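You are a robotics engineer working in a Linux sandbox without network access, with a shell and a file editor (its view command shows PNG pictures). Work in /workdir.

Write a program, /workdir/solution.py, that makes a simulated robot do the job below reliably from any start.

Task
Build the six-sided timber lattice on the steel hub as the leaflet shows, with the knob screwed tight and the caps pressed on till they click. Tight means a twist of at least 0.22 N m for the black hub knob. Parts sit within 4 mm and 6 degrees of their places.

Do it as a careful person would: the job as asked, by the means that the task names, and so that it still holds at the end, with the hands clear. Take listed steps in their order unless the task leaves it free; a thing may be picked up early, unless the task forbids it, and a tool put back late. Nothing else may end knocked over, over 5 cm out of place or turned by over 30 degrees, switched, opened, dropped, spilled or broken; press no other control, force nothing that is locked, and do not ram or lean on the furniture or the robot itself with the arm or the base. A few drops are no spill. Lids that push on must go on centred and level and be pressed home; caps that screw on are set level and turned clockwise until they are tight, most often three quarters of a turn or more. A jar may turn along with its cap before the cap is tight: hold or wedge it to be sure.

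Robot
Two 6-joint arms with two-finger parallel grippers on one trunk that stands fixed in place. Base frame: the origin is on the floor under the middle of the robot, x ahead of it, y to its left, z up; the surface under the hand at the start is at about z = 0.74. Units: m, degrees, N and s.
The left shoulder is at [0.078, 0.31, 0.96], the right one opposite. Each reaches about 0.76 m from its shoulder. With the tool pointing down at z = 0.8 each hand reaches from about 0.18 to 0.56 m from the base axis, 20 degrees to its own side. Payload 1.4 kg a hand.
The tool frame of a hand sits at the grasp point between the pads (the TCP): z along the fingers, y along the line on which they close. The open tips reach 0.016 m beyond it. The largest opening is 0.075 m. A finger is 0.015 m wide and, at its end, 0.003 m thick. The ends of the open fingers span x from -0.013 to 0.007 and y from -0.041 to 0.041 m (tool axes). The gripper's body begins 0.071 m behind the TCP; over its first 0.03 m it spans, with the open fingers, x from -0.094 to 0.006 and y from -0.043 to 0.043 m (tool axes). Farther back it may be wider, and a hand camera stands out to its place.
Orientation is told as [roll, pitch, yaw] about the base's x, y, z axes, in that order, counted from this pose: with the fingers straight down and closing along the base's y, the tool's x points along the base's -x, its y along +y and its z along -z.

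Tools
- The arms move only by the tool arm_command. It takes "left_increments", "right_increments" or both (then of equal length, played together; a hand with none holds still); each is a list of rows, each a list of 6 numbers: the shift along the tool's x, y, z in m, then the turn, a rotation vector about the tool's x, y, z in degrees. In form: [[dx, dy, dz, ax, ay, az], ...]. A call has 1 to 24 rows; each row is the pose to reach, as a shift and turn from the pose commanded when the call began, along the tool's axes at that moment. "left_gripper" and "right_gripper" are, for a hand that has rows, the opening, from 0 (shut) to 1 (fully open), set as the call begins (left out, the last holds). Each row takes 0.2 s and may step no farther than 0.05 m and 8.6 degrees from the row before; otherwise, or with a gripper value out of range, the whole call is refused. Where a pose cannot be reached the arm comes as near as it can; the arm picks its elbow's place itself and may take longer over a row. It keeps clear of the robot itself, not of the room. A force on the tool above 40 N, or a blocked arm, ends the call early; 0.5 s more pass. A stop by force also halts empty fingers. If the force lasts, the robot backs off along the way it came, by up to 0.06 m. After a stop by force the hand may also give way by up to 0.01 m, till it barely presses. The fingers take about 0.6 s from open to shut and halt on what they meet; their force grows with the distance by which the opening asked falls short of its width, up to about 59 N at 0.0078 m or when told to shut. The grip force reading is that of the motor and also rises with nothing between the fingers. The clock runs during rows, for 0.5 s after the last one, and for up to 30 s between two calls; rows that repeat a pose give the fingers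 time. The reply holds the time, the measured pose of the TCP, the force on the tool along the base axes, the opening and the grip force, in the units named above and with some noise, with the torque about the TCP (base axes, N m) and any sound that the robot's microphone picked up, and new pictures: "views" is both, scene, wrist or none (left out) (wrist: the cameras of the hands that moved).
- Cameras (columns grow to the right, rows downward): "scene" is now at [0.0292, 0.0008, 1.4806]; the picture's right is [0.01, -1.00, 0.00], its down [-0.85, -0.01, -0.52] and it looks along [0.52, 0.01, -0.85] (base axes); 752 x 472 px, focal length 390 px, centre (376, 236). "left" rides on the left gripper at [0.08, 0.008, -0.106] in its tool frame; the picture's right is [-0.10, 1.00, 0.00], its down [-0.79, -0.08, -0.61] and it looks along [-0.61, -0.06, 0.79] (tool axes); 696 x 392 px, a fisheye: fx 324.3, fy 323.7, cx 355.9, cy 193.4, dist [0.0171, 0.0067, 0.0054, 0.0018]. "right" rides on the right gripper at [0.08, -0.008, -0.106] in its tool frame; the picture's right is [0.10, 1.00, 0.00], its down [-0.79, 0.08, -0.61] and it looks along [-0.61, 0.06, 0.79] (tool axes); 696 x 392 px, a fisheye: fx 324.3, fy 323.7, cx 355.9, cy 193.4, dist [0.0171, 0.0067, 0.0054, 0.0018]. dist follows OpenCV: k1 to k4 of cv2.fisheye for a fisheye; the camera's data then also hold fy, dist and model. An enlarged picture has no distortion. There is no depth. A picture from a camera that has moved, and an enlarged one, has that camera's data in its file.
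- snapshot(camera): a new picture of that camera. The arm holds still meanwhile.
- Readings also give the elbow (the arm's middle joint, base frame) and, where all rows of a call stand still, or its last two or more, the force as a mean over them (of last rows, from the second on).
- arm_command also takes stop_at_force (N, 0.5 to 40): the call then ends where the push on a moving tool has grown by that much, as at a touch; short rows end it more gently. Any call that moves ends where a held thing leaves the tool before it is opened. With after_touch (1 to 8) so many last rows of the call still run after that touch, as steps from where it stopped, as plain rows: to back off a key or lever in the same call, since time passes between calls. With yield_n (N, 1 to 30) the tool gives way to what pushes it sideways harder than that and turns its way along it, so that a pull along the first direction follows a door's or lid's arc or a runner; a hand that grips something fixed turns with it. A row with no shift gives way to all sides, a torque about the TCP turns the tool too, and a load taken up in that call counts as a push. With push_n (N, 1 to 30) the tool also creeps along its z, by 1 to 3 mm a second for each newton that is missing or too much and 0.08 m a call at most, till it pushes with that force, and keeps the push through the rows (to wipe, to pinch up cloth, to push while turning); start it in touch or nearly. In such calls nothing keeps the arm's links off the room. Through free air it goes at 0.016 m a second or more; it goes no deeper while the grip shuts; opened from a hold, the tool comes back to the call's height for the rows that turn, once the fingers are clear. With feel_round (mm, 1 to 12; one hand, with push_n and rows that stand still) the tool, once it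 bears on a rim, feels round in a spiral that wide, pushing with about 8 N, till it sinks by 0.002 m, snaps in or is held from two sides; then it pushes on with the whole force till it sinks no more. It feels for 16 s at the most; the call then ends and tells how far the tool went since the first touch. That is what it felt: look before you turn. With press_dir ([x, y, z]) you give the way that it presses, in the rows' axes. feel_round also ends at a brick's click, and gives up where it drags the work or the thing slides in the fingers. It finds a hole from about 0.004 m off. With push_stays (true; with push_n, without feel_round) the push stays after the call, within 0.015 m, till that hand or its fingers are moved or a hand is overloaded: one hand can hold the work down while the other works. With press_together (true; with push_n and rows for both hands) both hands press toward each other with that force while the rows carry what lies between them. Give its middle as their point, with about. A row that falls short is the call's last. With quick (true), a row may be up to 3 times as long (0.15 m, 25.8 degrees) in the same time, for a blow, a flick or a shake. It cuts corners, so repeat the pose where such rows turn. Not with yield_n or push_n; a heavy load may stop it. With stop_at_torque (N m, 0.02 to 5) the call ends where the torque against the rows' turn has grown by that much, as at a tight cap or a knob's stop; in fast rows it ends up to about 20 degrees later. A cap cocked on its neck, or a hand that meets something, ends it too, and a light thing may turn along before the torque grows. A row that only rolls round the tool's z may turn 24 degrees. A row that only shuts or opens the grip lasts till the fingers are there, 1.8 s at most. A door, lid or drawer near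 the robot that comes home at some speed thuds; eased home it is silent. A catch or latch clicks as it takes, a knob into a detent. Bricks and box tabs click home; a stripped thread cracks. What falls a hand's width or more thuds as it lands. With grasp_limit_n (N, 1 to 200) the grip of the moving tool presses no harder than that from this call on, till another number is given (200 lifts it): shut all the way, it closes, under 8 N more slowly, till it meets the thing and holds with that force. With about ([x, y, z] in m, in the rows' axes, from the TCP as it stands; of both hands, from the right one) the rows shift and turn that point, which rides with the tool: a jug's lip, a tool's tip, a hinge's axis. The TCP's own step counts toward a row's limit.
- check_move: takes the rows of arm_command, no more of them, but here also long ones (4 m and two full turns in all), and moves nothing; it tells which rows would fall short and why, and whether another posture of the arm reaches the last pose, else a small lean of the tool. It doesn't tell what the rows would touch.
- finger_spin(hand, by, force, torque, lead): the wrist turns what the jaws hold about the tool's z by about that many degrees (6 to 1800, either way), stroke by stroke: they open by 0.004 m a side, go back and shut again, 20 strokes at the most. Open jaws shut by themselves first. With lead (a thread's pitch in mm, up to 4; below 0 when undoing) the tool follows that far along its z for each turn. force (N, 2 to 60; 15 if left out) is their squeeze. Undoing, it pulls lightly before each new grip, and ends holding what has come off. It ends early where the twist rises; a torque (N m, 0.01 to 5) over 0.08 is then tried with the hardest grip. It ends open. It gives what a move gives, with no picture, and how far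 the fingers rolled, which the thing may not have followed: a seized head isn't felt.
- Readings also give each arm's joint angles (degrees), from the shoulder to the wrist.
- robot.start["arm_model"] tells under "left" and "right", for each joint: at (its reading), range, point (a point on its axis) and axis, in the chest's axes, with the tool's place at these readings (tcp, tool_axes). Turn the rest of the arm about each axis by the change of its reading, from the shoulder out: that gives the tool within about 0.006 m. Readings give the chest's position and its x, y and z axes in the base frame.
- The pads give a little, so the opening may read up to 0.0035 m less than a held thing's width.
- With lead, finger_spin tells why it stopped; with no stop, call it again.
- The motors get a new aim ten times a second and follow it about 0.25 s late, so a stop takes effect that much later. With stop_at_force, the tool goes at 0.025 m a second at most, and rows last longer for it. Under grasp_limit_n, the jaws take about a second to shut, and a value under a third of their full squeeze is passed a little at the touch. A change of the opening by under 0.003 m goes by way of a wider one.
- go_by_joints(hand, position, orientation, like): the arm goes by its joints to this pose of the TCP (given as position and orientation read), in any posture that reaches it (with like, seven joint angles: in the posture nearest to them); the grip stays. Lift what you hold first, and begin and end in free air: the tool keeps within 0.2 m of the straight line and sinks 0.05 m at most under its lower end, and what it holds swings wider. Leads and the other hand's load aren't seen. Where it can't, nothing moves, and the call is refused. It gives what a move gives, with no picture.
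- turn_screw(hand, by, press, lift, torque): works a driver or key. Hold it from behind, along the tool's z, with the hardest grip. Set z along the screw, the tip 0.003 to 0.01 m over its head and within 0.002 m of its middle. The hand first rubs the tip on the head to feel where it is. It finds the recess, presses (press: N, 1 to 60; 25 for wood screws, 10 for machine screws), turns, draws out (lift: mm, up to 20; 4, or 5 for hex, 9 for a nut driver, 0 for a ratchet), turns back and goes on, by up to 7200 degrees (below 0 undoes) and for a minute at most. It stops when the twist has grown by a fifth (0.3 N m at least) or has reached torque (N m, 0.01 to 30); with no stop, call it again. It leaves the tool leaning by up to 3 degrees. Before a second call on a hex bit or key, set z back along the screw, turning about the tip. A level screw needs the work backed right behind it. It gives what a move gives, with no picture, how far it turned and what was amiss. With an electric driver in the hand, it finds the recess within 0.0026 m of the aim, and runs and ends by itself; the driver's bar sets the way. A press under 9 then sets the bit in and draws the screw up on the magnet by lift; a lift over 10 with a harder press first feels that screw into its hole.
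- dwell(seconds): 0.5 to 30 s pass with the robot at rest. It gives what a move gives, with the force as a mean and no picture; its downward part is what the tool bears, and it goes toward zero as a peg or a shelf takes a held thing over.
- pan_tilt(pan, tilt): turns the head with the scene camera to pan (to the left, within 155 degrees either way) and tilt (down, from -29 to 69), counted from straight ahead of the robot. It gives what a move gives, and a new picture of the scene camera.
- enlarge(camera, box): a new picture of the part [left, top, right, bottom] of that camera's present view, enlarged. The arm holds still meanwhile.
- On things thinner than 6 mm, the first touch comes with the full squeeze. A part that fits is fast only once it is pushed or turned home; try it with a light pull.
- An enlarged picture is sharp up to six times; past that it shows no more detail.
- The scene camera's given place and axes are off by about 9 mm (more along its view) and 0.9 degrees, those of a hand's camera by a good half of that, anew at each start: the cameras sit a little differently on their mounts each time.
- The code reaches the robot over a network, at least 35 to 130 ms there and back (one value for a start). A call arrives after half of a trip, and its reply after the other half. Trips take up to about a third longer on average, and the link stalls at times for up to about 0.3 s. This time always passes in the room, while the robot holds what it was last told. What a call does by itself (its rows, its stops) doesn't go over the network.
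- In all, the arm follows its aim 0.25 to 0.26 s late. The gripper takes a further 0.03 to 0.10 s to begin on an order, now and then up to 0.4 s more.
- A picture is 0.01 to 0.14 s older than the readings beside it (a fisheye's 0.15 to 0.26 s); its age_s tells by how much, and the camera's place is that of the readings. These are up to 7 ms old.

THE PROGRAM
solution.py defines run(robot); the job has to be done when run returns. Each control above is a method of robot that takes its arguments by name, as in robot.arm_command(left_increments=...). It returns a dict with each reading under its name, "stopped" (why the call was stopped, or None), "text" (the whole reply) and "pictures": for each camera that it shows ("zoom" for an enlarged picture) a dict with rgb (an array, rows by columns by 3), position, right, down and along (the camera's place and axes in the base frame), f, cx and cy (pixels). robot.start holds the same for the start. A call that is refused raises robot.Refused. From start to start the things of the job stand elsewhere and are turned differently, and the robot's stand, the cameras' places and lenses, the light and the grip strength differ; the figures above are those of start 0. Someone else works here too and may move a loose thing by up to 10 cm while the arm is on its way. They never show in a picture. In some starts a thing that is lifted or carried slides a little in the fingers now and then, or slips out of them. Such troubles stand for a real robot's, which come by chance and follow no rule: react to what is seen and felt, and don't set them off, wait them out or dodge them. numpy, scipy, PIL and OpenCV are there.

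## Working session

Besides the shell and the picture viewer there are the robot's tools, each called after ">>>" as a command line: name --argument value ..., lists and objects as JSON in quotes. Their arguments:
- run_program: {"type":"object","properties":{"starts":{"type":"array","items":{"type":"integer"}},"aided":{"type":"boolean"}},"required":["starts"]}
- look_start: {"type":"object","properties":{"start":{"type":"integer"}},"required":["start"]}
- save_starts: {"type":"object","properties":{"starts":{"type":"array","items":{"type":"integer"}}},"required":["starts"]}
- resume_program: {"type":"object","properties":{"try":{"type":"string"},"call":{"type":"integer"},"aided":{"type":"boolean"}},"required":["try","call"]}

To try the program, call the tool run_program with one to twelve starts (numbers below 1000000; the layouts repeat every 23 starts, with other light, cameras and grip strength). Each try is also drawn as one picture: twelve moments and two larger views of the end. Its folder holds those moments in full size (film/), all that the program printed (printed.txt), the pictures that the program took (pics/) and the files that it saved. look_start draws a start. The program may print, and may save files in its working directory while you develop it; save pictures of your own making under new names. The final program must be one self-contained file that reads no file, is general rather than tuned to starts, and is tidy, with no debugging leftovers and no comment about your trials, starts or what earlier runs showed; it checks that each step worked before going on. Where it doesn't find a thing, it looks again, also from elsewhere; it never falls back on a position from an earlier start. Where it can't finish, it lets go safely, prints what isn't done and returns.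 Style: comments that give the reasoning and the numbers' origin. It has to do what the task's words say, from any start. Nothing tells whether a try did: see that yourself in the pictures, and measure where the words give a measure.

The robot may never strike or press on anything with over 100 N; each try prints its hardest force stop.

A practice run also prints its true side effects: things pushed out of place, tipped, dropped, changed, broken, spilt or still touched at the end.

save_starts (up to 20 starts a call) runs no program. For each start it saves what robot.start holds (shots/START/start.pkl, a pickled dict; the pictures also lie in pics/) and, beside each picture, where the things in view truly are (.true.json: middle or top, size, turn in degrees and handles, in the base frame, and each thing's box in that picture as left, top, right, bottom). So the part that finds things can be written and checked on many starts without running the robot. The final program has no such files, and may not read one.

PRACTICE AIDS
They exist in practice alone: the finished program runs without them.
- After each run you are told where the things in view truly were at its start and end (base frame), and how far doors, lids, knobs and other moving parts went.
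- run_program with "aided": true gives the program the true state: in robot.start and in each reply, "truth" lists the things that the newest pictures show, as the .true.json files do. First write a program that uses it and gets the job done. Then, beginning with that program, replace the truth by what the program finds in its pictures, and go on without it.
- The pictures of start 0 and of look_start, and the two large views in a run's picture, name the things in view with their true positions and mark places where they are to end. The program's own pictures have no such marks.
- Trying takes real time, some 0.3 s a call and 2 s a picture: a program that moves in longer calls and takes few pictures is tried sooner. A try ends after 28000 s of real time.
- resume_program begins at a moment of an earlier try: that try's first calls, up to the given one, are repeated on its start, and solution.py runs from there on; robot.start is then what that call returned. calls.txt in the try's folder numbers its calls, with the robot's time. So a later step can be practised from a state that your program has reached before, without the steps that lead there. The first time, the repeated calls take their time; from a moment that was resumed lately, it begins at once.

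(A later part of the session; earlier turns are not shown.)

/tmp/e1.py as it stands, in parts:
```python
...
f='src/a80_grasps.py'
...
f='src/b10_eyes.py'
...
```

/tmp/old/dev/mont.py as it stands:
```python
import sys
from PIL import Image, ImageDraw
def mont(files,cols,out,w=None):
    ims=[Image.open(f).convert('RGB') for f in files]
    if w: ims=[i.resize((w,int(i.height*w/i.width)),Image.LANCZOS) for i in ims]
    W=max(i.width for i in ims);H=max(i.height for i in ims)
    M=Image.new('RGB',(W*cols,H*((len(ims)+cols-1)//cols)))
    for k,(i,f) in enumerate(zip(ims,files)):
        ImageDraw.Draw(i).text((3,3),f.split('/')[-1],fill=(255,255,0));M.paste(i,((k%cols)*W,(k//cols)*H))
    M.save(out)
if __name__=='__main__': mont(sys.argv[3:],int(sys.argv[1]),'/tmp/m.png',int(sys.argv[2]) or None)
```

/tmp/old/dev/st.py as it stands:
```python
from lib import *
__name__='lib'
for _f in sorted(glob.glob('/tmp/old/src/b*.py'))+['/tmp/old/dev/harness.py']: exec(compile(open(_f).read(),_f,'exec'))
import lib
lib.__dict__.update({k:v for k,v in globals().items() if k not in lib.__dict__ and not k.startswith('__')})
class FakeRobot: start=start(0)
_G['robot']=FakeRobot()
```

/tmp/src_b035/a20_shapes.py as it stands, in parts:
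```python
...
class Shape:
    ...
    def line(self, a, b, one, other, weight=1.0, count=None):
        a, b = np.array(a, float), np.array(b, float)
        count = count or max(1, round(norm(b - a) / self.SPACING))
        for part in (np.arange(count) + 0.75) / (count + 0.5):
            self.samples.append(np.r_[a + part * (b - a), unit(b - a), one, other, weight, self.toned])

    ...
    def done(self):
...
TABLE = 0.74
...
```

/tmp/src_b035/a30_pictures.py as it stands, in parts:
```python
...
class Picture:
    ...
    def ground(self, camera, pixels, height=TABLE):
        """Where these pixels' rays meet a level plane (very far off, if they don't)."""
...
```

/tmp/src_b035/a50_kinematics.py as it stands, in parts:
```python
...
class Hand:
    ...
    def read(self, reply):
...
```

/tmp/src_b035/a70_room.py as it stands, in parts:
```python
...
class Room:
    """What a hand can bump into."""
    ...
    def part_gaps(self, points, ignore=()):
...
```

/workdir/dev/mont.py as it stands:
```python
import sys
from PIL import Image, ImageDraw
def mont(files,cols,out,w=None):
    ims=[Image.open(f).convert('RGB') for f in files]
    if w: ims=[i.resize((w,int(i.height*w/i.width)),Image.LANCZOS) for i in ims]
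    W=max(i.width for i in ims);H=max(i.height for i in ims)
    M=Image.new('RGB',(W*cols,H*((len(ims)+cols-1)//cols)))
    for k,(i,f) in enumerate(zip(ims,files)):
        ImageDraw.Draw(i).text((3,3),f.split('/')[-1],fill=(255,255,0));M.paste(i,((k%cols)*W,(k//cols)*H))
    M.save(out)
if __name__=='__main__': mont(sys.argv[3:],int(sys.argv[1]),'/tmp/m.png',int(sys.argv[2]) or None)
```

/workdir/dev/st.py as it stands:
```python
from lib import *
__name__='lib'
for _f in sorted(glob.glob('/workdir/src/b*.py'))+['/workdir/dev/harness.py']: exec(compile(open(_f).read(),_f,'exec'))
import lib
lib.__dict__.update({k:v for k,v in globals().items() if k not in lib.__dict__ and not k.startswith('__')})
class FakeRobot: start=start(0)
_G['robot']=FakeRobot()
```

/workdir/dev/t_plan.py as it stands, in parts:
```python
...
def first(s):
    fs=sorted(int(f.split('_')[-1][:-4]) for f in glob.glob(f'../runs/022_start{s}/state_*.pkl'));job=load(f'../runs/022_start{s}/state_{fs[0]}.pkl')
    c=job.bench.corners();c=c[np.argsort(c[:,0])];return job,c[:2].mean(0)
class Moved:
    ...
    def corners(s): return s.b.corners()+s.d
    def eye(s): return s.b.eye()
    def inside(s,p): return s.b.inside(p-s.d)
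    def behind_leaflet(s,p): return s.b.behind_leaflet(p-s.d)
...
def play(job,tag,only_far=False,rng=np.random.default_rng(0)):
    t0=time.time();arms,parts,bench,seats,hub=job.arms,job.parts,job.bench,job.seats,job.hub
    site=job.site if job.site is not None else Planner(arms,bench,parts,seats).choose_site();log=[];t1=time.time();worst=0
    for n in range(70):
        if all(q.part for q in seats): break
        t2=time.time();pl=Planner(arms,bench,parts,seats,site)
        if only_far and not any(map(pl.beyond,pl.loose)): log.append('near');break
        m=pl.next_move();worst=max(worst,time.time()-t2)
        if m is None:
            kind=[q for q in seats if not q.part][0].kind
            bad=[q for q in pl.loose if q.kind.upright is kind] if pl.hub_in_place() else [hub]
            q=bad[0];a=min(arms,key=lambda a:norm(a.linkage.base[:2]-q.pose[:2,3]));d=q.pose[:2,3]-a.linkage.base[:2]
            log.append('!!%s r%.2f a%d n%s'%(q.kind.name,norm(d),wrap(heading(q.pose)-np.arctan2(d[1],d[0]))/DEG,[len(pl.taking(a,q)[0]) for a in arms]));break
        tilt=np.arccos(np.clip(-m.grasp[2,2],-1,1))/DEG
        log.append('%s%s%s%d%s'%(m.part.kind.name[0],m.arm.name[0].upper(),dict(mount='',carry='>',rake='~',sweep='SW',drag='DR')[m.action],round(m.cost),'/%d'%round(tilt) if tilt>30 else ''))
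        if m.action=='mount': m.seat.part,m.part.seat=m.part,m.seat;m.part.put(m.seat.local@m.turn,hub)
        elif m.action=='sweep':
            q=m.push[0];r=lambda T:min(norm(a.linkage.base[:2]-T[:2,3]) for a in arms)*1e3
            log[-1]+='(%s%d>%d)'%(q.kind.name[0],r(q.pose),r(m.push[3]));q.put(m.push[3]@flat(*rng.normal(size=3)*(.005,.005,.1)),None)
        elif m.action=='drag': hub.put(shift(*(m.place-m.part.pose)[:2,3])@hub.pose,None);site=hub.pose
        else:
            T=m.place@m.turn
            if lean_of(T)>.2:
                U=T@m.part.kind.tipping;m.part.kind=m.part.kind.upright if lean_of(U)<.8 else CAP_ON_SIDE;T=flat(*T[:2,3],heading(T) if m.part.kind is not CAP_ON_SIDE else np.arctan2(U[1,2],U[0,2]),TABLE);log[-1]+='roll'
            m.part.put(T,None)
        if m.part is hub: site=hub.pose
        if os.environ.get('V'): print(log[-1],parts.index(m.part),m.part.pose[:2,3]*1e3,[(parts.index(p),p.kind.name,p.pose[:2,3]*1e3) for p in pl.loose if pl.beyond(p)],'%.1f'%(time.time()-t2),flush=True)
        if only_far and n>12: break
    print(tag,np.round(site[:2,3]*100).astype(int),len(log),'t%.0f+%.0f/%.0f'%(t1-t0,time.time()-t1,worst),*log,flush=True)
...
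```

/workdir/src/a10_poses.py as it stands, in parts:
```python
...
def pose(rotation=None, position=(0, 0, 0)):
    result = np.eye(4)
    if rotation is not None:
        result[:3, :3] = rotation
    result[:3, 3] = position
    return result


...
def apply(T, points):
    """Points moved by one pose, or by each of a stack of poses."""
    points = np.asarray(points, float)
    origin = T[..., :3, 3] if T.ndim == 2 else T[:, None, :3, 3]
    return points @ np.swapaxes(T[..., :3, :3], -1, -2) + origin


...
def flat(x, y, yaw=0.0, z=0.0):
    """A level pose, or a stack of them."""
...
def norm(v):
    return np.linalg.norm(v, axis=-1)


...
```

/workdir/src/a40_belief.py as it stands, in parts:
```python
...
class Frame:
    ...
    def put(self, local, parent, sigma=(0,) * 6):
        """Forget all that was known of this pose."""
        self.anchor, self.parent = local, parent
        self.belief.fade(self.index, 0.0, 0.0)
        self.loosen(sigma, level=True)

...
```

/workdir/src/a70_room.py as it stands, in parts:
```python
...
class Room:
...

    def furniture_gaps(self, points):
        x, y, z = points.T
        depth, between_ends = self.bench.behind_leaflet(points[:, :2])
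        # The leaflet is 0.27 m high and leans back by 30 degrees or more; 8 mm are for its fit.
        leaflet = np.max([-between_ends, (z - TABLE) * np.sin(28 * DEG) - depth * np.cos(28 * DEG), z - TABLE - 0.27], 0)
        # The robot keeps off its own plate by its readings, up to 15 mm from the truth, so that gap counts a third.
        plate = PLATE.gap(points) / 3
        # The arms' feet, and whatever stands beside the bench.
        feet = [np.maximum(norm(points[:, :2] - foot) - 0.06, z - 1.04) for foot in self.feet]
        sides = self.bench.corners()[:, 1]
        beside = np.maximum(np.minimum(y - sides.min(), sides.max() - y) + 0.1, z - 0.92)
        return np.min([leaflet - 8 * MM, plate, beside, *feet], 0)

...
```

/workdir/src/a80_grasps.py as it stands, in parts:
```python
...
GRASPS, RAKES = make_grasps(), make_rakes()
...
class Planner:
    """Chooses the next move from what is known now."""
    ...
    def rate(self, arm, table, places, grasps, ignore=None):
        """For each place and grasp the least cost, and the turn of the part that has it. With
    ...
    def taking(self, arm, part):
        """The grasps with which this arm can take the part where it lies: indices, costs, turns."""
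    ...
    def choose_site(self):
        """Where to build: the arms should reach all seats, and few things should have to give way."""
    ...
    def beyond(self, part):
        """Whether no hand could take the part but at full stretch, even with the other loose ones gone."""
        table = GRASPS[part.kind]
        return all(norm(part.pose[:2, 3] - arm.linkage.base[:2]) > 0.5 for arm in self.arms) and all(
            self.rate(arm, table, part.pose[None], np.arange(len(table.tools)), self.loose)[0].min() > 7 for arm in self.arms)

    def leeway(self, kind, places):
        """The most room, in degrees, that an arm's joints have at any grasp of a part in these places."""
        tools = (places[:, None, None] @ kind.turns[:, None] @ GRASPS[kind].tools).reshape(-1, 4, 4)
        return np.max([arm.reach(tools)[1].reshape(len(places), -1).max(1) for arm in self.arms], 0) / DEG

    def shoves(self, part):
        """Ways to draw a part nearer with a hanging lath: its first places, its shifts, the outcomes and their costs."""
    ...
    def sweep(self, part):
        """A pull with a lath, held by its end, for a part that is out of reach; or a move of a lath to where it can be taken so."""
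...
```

View /tmp/m.png

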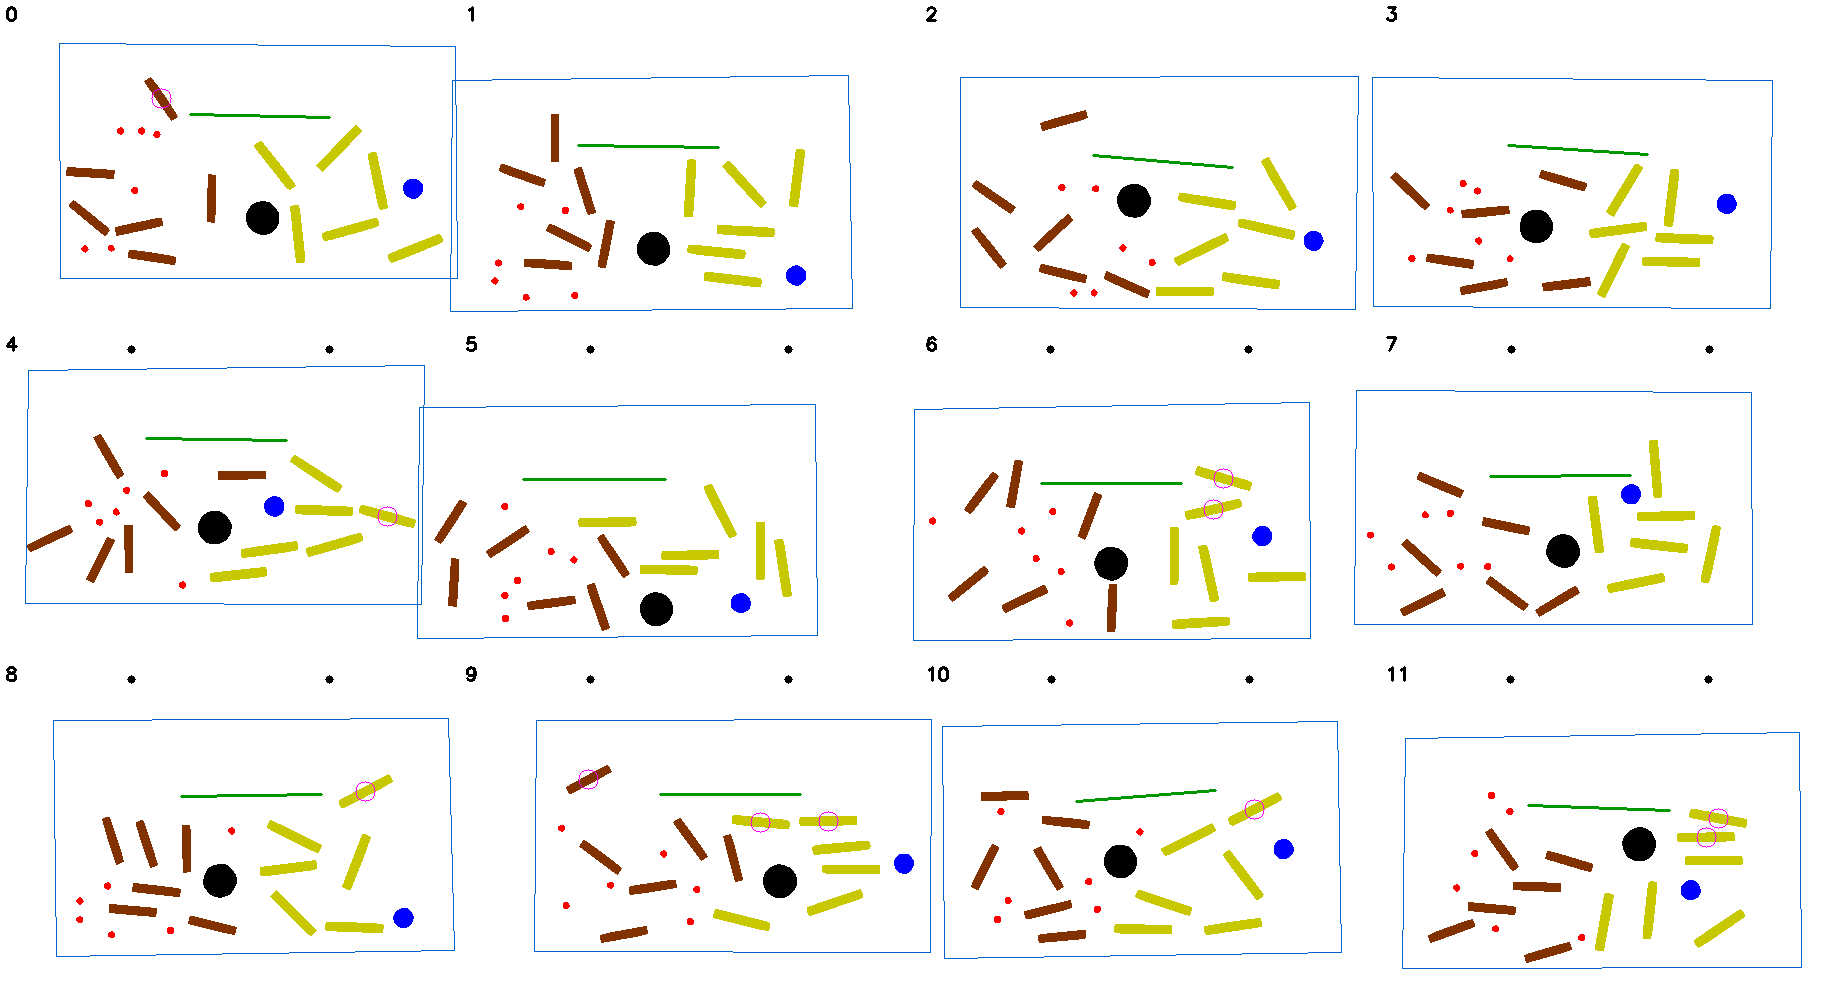

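```bash
cd /workdir/dev; cat > t_rand.py <<'EOF'
import sys;_args=sys.argv[1:];sys.argv=['x','none']
exec(open('t_plan.py').read())
BOX={'hub':(.09,.37,-.12,.1),'spoke':(.05,.56,-.05,.55),'knob':(.08,.39,-.52,-.15),'lath':(.05,.5,-.52,.05),'cap':(.04,.52,0,.55)}
LIM={'hub':.62,'spoke':.77,'knob':.56,'lath':.69,'cap':.67}
def layout(seed):
    r=np.random.default_rng(seed);job,f0=first(int(r.integers(12)));f=np.array([r.uniform(.18,.29),r.uniform(-.13,.22)])
    job.bench=Moved(job.bench,f-f0);done=[]
    for p in sorted(job.parts,key=lambda p:['hub','lath','spoke','knob','cap'].index(p.kind.name)):
        a,b,c,d=BOX[p.kind.name]
        for _ in range(5000):
            dep=r.uniform(a,b);T=flat(f[0]+dep,f[1]+r.uniform(c,d),r.uniform(0,2*np.pi),TABLE)
            if dep>.42 and r.random()<.5: continue
            pts=apply(T,p.kind.shape.points)
            if min(norm(T[:2,3]-x.linkage.base[:2]) for x in job.arms)>LIM[p.kind.name] or job.bench.inside(pts[:,:2]).min()<.015: continue
            de,be=job.bench.behind_leaflet(pts[:,:2])
            if np.maximum(-de,-be).min()<.04: continue
            if Room(job.bench,job.arms,done).part_gaps(pts).min()>.018: break
        p.put(T,None);done.append(p)
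    job.site=None;return job
def draw(job,f='/tmp/m.png'):
    im=np.full((700,1000,3),255,np.uint8);px=lambda p:(int(500-p[1]*650),int(690-p[0]*650))
    col={'hub':(0,0,0),'spoke':(0,50,130),'knob':(255,0,0),'lath':(0,200,200),'cap':(0,0,255)}
    cv2.polylines(im,[np.array([px(p) for p in job.bench.corners()])],True,(200,100,0))
    b=job.bench.b;ends=b.picture.ground(b.eye(),b.foot_pixels)[:,:2]+job.bench.d;cv2.line(im,px(ends[0]),px(ends[1]),(0,150,0),2)
    for a in job.arms: cv2.circle(im,px(a.linkage.base),4,(0,0,0),-1)
    for i,p in enumerate(job.parts):
        cv2.fillPoly(im,[cv2.convexHull(np.array([px(q) for q in apply(p.pose,p.kind.shape.points)]))],col[p.kind.name]);cv2.putText(im,str(i),px(p.pose[:2,3]),0,.5,(255,0,255),2)
    cv2.imwrite(f,im)
if _args and _args[0]!='none':
    for s in _args: play(layout(int(s)),'R'+s)
EOF
sed -i 's/m=pl.next_move();worst/m=pl.next_move(idle<15);idle=0 if m and m.action=="mount" else idle+1;worst/; s/t1=time.time();worst=0/t1=time.time();worst=idle=0/' t_plan.py
export PYTHONPATH=$PYTHONPATH:. OMP_NUM_THREADS=1
(python3 t_rand.py $(seq 0 2 78) > /tmp/r0.txt 2>&1 &); (python3 t_rand.py $(seq 1 2 79) > /tmp/r1.txt 2>&1 &); sleep 560; cat /tmp/r0.txt /tmp/r1.txt
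```

```text
R0 [37  0] 23 t2+15/3 sL>2 lR>4 hL>0 sL1 sL1 sL0 sL0 sL1 sL2 kR0 lR0 lR1 lR3/36 lR1 lR3 lR4 cL1 cL1 cL2 cL3/36 cL3/36 cL>6/46 cL1
R2 [37 -4] 25 t2+14/1 kR>1 lR>4 lL>5 lR>2 hL>0 sL0 sL1 sL1 sL1 sL12/36 sL>10/46 sL1 kR0 lR0 lR0 lR2 lL0 lR1 lL2 cL1 cL1 cL1 cL1 cL3/36 cL3/36
R4 [37 -6] 24 t2+12/1 lR>2 lR>6 lR>6 hL>0 sL0 sL1 sL1 sL1 sL1 sL>5/46 sL1 kR1 lL1 lR1 lR0 lL0 lR1 lR10 cL1 cL1 cL2 cL3/36 cL3/36 cL4/36
R6 [37  6] 21 t2+10/1 lR~7/36 hL>0 sL0 sL0 sL1 sL1 sL2/36 sL2 kR1 lR1 lR1 lR3 lR0 lL7 lR8 cL1 cL1 cL1 cL2 cL2 cL2
R8 [42  6] 23 t2+12/2 lR>3 hL>1/36 sL0 sL1 sL0 sL1 sL>8/46 sL0 sL>21/60 sL1 kR2 lR0 lR0 lL2/36 lR1 lR2/36 lR3/36 cL1 cL1 cL1 cL2 cL2 cL3/36
R10 [37  4] 22 t2+12/1 lL>4 lR>4 hL>0 sL0 sL0 sL0 sL1 sL1 sL3 kR0 lR0 lR1 lL2/36 lL1 lR1 lR4 cL1 cL1 cL1 cL2 cL2 cL2
R12 [43 -8] 25 t1+19/3 lR>6/36 lR>7/36 cL>1 hR>0 sR0 sL2/36 sL0 sL1 sL1 sL>11/46 sR1 kR0 lR0 lR0 lR2/36 lR0 lR0 lR>8/46 lL1 cL1 cL1 cR1 cL3/36 cL3/36 !!cap r0.64 a102 n[0, 0]
R14 [37 -6] 25 t2+19/4 kR>0 lR>3 lL>4 lR>3 hL>0 sL0 sL1 sL1 sL1 sL1 sL1 kR0 lR0 lL1 lR1 lR0 lR0 lR4/36 cL1 cL1 cL1 cL1 cR2 cL>7/46 cR1
R16 [37 -8] 24 t2+16/3 lR~3 lR>3 lR>2 cR>1 hR>0 sL0 sL1 sL1 sL1 sL1/36 sL3/36 kR1 lR0 lR1 lR4/36 lR0 lR0 lR1 cR1 cL1 cL1 cR1 cL2 cL2
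R18 [40 -2] 29 t2+36/9 lR>11/46 lLSW-13(s751>693) kR>1 lR>4/36 lR>2 cL>1 cR>3/36 hL>0 sL1 sL2 sL4/36 sL4/36 sL>6/46 sL1 sL>7 sL1 kR0 lR0 lR1 lR9 lL0 lR0 lR1 cL1 cL1 cL1 cR1 cL2 cR2
R20 [37 -4] 13 t2+16/3 lR~4/46 lR~6/36 lL>2 cR>1 hR>0 sL1 sL0 sL1 sL1 sL1 sL>16/54 sL1 !!knob r0.53 a105 n[0, 0]
R22 [37  2] 28 t2+28/4 lR~2/46 lR~3/36 sR>2 sL>3 cL>1 cR>3/36 cL>1 hR>0 sL0 sR1 sL1 sL1 sL4/36 sL>7/46 sL1 kR0 lR0 lR3/36 lR3/36 lR1 lR4 lR8 cR1 cL1 cL1 cL1 cL2 cL2
R24 [37 -2] 24 t2+18/2 lR~2/46 lR~6 lL>2 lR>5/36 hL>0 sL4/36 sL1 sL1 sL1 sL1 sL2 kR0 lR0 lL1 lR2 lR1 lR2 lR2 cL1 cL1 cL1 cL1 cL3/36 cL3/36
R26 [37  0] 24 t2+23/4 sL>3 lR>3 cL>1 cL>1 hR>1 sL1 sL0 sL1 sL1 sL1 sL1 kR0 lR0 lR1 lR3/36 lR0 lR3 lR4 cL1 cL1 cL1 cL1 cL2 cL8/36
R28 [42  0] 29 t2+28/4 lR~2/46 lR~5/46 kR>1 lL>6 lR>4 lL>15/46 cL>1 hL>0 sL1 sL1 sL1 sL6/36 sL>8/46 sL1 sL>9/46 sL1 kR1 lR0 lR0 lL0 lL0 lL1 lR5/36 cL1 cL1 cL1 cL2 cL2 cL3/36
R30 [37  0] 25 t3+27/4 lR>3 cL>1 cR>1 cL>1 hR>0 sL1 sL0 sL1 sL1 sL1 sL>6/46 sL1 kR0 lR0 lR1 lR2/36 lR0 lR3 lL3/36 cR1 cL1 cL1 cL1 cR2 cL2
R32 [38 10] 24 t3+21/3 lL>1 cL>1 cL>1 hL>0 sL0 sL1 sL0 sL0 sL2/36 sL>8/46 sL1 kR2 lL0 lR0 lR3/36 lR0 lR4/36 lL7/36 cL1 cL1 cL1 cL1 cL3/36 cL4/36
R34 [42  8] 25 t2+32/13 lL>7 lLSW-12(s749>663) sL>4 cL>1 hR>1 sL0 sL1 sL1 sR11/36 sL2 sL>9/46 sL1 kR4 lR0 lL0 lR1 lR0 lR2/36 lL5/36 cL1 cL1 cL1 cL1 cL2 cL3/36
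R36 [38  8] 25 t2+22/4 kL>2 lL>3 lL>2 hL>0 sL1 sL0 sL1 sL2/36 sL>7 sL1 sL>8/46 sL1 kL0 lR0 lR0 lL1 lL0 lR1 lL1 cL1 cL1 cL1 cL1 cL1 cL3/36
R38 [37  0] 25 t2+24/4 lR>2 lL>5 lR>4 cL>1 hL>0 sR1 sL1 sL1 sL4/36 sL4 sL>15/36 sL1 kR0 lR0 lR1 lR2 lR0 lL0 lR4/36 cL1 cL1 cL1 cL1 cL3/36 cL3/36
R40 [40  6] 26 t2+21/4 lR>3 lR>5 lL>4 hL>0 sL0 sL0 sL1 sL2/36 sL>7/36 sL0 sL>7/36 sL1 kR>7/46 kL0 lR1 lR1 lR2/36 lR0 lR0 lL0 cL1 cL1 cL1 cL1 cL2 cL2
R42 [37  6] 30 t2+25/2 lR~8/46 sL>2 lR>2 lL>3 lR~6 lR~4 lR~4 lL~1 lL>4 hL>0 sL0 sL0 sL0 sL1 sL3/36 sL>7/46 sL1 kR8 lL0 lR1 lR2 lL0 lR0 lR1 cL1 cL1 cL1 cL1 cL2 cL2
R44 [37 10] 25 t2+20/3 lR~2/36 sL>2 lL>4 lR>5 hR>1 sL1 sL0 sL1 sL1 sL1 sL2/36 kR1 lL1 lR1 lR4/36 lR0 lL1 lR2 cL1 cL1 cL1 cL2 cL3/36 cL>4/46 cL1
R46 [37 -2] 25 t2+23/3 lR~7/36 lR>3 lR>3 cR>1 cL>1 hL>0 sL1 sL0 sL1 sL1 sL1 sL2 kR0 lR0 lR1 lR4 lR0 lR2 lR7 cL1 cL1 cR1 cL1 cL2 cL3/36
R1 [43  0] 28 t2+19/3 lR~2/36 sR>3 lR>5 lL>5 cL>1 hR>2/36 sL0 sR2/36 sL1 sR1 sL>9/46 sL0 sL>10/46 sL1 kR2 lR1 lR2/36 lR3/36 lR0 lR0 lL1 cL1 cL1 cL1 cL2 cL2/36 cL>6/46 cR1
R3 [37  8] 26 t2+16/2 sL>2 lR>3 lL>2 cL>1 hL>0 sL1 sL1 sL1 sL1 sL1 sL>9/36 sL1 kR>10 kR1 lL0 lR0 lR10/36 lR1 lL4 lR6/36 cL1 cL1 cL1 cL1 cL2 cL2
R5 [40  8] 27 t2+19/5 lR~4/36 cL>2 hL>1 sL1 sL1 sL0 sL1 sL>7/36 sL0 sL>10/54 sL0 kL>4/36 kL0 lR0 lR1 lL>6/46 lL0 lR2/36 lR12 lR>11/46 lR2/36 cL1 cL1 cL1 cL1 cL2 cL4/36
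R7 [42 -2] 28 t2+20/3 lLSW-5(s738>725) lLSW5(s726>723) lR>5 lR>4 lR>5 lL>8/46 hL>0 sL1 sL1 sL2 sL3/36 sL7/36 sL>12/46 sL1 kR1 lL0 lR0 lR3/36 lR0 lR0 lL2/36 cL1 cL1 cL2 cL3/36 cL7/36 cL>5/46 cR1
R9 [37  0] 25 t2+14/1 lR>3 lR>3 lL>2 lR>4 hL>0 sL0 sL1 sL1 sL1 sL2 sL>6/46 sL1 kR0 lL0 lR0 lR5/36 lR0 lR1 lR2/36 cL1 cL2 cL2 cL2 cL3/36 cL5/36
R11 [38 -4] 25 t2+14/1 lR>2 lL>4 lR>3 lL>7/36 hR>0 sL0 sL0 sL1 sL1 sL1 sL>10/54 sL1 kR0 lR0 lR0 lR1 lL0 lR0 lL1 cL1 cL1 cL1 cL2 cL3/36 cL3/36
R13 [ 41 -10] 25 t2+17/3 lL~8/36 lR>2 lR>1 hL>1 sL1 sL2 sL2/36 sL2/36 sL3/36 sL6/36 kR>11 kR2 lR0 lR1 lL6 lR0 lL1 lL1 cL1 cL1 cL1 cL3/36 cL10/36 cL>5/46 cR1
R15 [41  2] 26 t2+20/4 lL>3 lR>5 cL>1 hL>0 sL0 sL1 sL1 sL2/36 sL>9/36 sL1 sL>7/36 sL1 kR1 lL0 lR0 lR2/36 lR0 lR1 lR>8/46 lL0 cL1 cL1 cL1 cL2 cL2 cL3/36
R17 [37 -4] 24 t2+20/3 lR>2 lL>2 cL>1 hR>0 sL1 sL1 sL1 sL1 sL6/36 sL>5/46 sL1 kR0 lR0 lL1 lR1 lR0 lR0 lR4/36 cL1 cL1 cL1 cL2 cR2 cL3/36
R19 [43  2] 24 t2+19/3 sL>2 lL>6/36 cR>1 hR>0 sL1 sL1 sL1 sL1 sL3/36 sL>11/60 sL1 kR1 lR0 lR1 lL2/36 lR1 lR1 lR2/36 cL1 cL1 cL1 cR1 cL2 cL4/36
R21 [39  0] 29 t2+27/4 lR~7/46 lR>2 lR>3 lR>3 cL>1 hL>0 sL1 sL1 sL1 sL3/36 sL>9/36 sL1 sL>9/46 sL1 kR>3 kR1 lR0 lR0 lR2/36 lR0 lR1 lR>12/46 lL0 cL1 cL1 cL1 cL2 cL3/36 cL3/36
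R23 [39  0] 28 t2+44/12 lL>5 lLSW-7(s721>674) sL>3 cL>1 cL>2 cR>3/36 hL>0 sL0 sL0 sL0 sL1 sL2/36 sL>9/46 sL0 kR1 lR1 lR1 lR2 lRSW-2(c662>607) lR0 lR0 lL1 cL1 cR1 cL1 cL1 cR3/36 cL5/36
R25 [37  4] 25 t3+31/4 lL>5/36 cL>2 cL>1 cL>1 cL>1 hR>0 sL0 sR0 sR2 sL1 sL1 sL1 kR1 lL0 lR1 lR1 lR0 lR1 lL2 cL1 cL1 cL1 cL1 cL1 cL2
R27 [37  8] 23 t2+21/3 cL>0 cL>2 cL>1 hL>0 sL0 sL1 sL2 sL1 sL2/36 sL5/36 kR1 lR1 lL1 lR2 lR0 lR4/36 lR5/36 cL1 cL1 cL1 cL1 cL2 cL3/36
R29 [38 -4] 27 t2+27/4 lLSW-4(s746>723) lR~1/36 kR>0 lR>5/46 lR>3 hR>0 sL1 sL1 sL1 sL1 sL2/36 sL>19/60 sL1 kR0 lR0 lR0 lR2/36 lR0 lL0 lR2 cL1 cL1 cL1 cL2 cL3/36 cL>10/46 cR2
R31 [37  4] 24 t3+22/4 lR>2 lL>3 hL>0 sL0 sL0 sL0 sL0 sL>9/54 sL0 sL>10/46 sL1 kR2 lR0 lR1 lL1/36 lL0 lR1 lR2/36 cL1 cL1 cL1 cL1 cL2 cL3
R33 [38 10] 25 t2+17/1 kR>1 lL>4 lR>4 hL>0 sL0 sL1 sL1 sL1 sL1 sL>9/54 sL0 kL1 lL0 lR1 lL1 lR1 lR1 lR>22/46 lL1 cL1 cL1 cL1 cL1 cL2 cL3/36
R35 [37 -6] 26 t2+19/3 lR~2 kR>1 lL>3 lR>4 hL>1 sL1 sL1 sL1 sL4/36 sL>10/46 sL1 sL>22/60 sL1 kR0 lR0 lR0 lR5/36 lL0 lL1 lR1 cL1 cL1 cL1 cL1 cL3/36 cL3/36
R37 [39  8] 28 t2+27/3 lR~4/46 lR~3/36 sL>3 lR>2 cL>1 cR>1 cL>1 hR>1 sL0 sL1 sL2 sL0 sL0 sL0 kR2 lR1 lL1 lR2/36 lR0 lR0 lR>10 lL1 cR1 cL1 cL1 cR2 cL2 cL3/36
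R39 [38 -4] 24 t2+22/3 cL>1 cL>1 hR>0 sR0 sL1 sL1 sL1 sL>8/36 sL1 sL>18/46 sL1 kR1 lR0 lR1 lR2 lR0 lR0 lR4/36 cL1 cL1 cL1 cR2 cL2 cR3/36
R41 [41  6] 28 t2+25/3 sL~13/54 cL>1 hR>1/36 sL0 sL2/36 sL1 sL1 sL>4/46 sL0 sL>7/36 sL0 kR>11 kR1 lR0 lR0 lL2/36 lR0 lR2/36 lR>6/46 lRSW-2(c665>621) lR2/36 cL1 cL1 cL1 cL2 cR3/36 cL>6/46 cR2
R43 [37 -6] 23 t2+20/3 cR>2 cR>1 hR>0 sL1 sL1 sL1 sL2 sL2/36 sL>9/54 sL1 kR1 lR0 lR0 lR1 lR0 lR1 lR3 cR1 cL1 cL1 cR1 cL1 cL3/36
R45 [38  6] 25 t2+17/1 kR>1 lL>5/36 lL>3 lL>3 hL>1 sL1 sL0 sL0 sL1 sL1 sL>10/46 sL1 kR1 lL0 lR0 lR0 lL0 lR1 lR4 cL1 cL1 cL1 cL1 cL3/36 cL3/36
```

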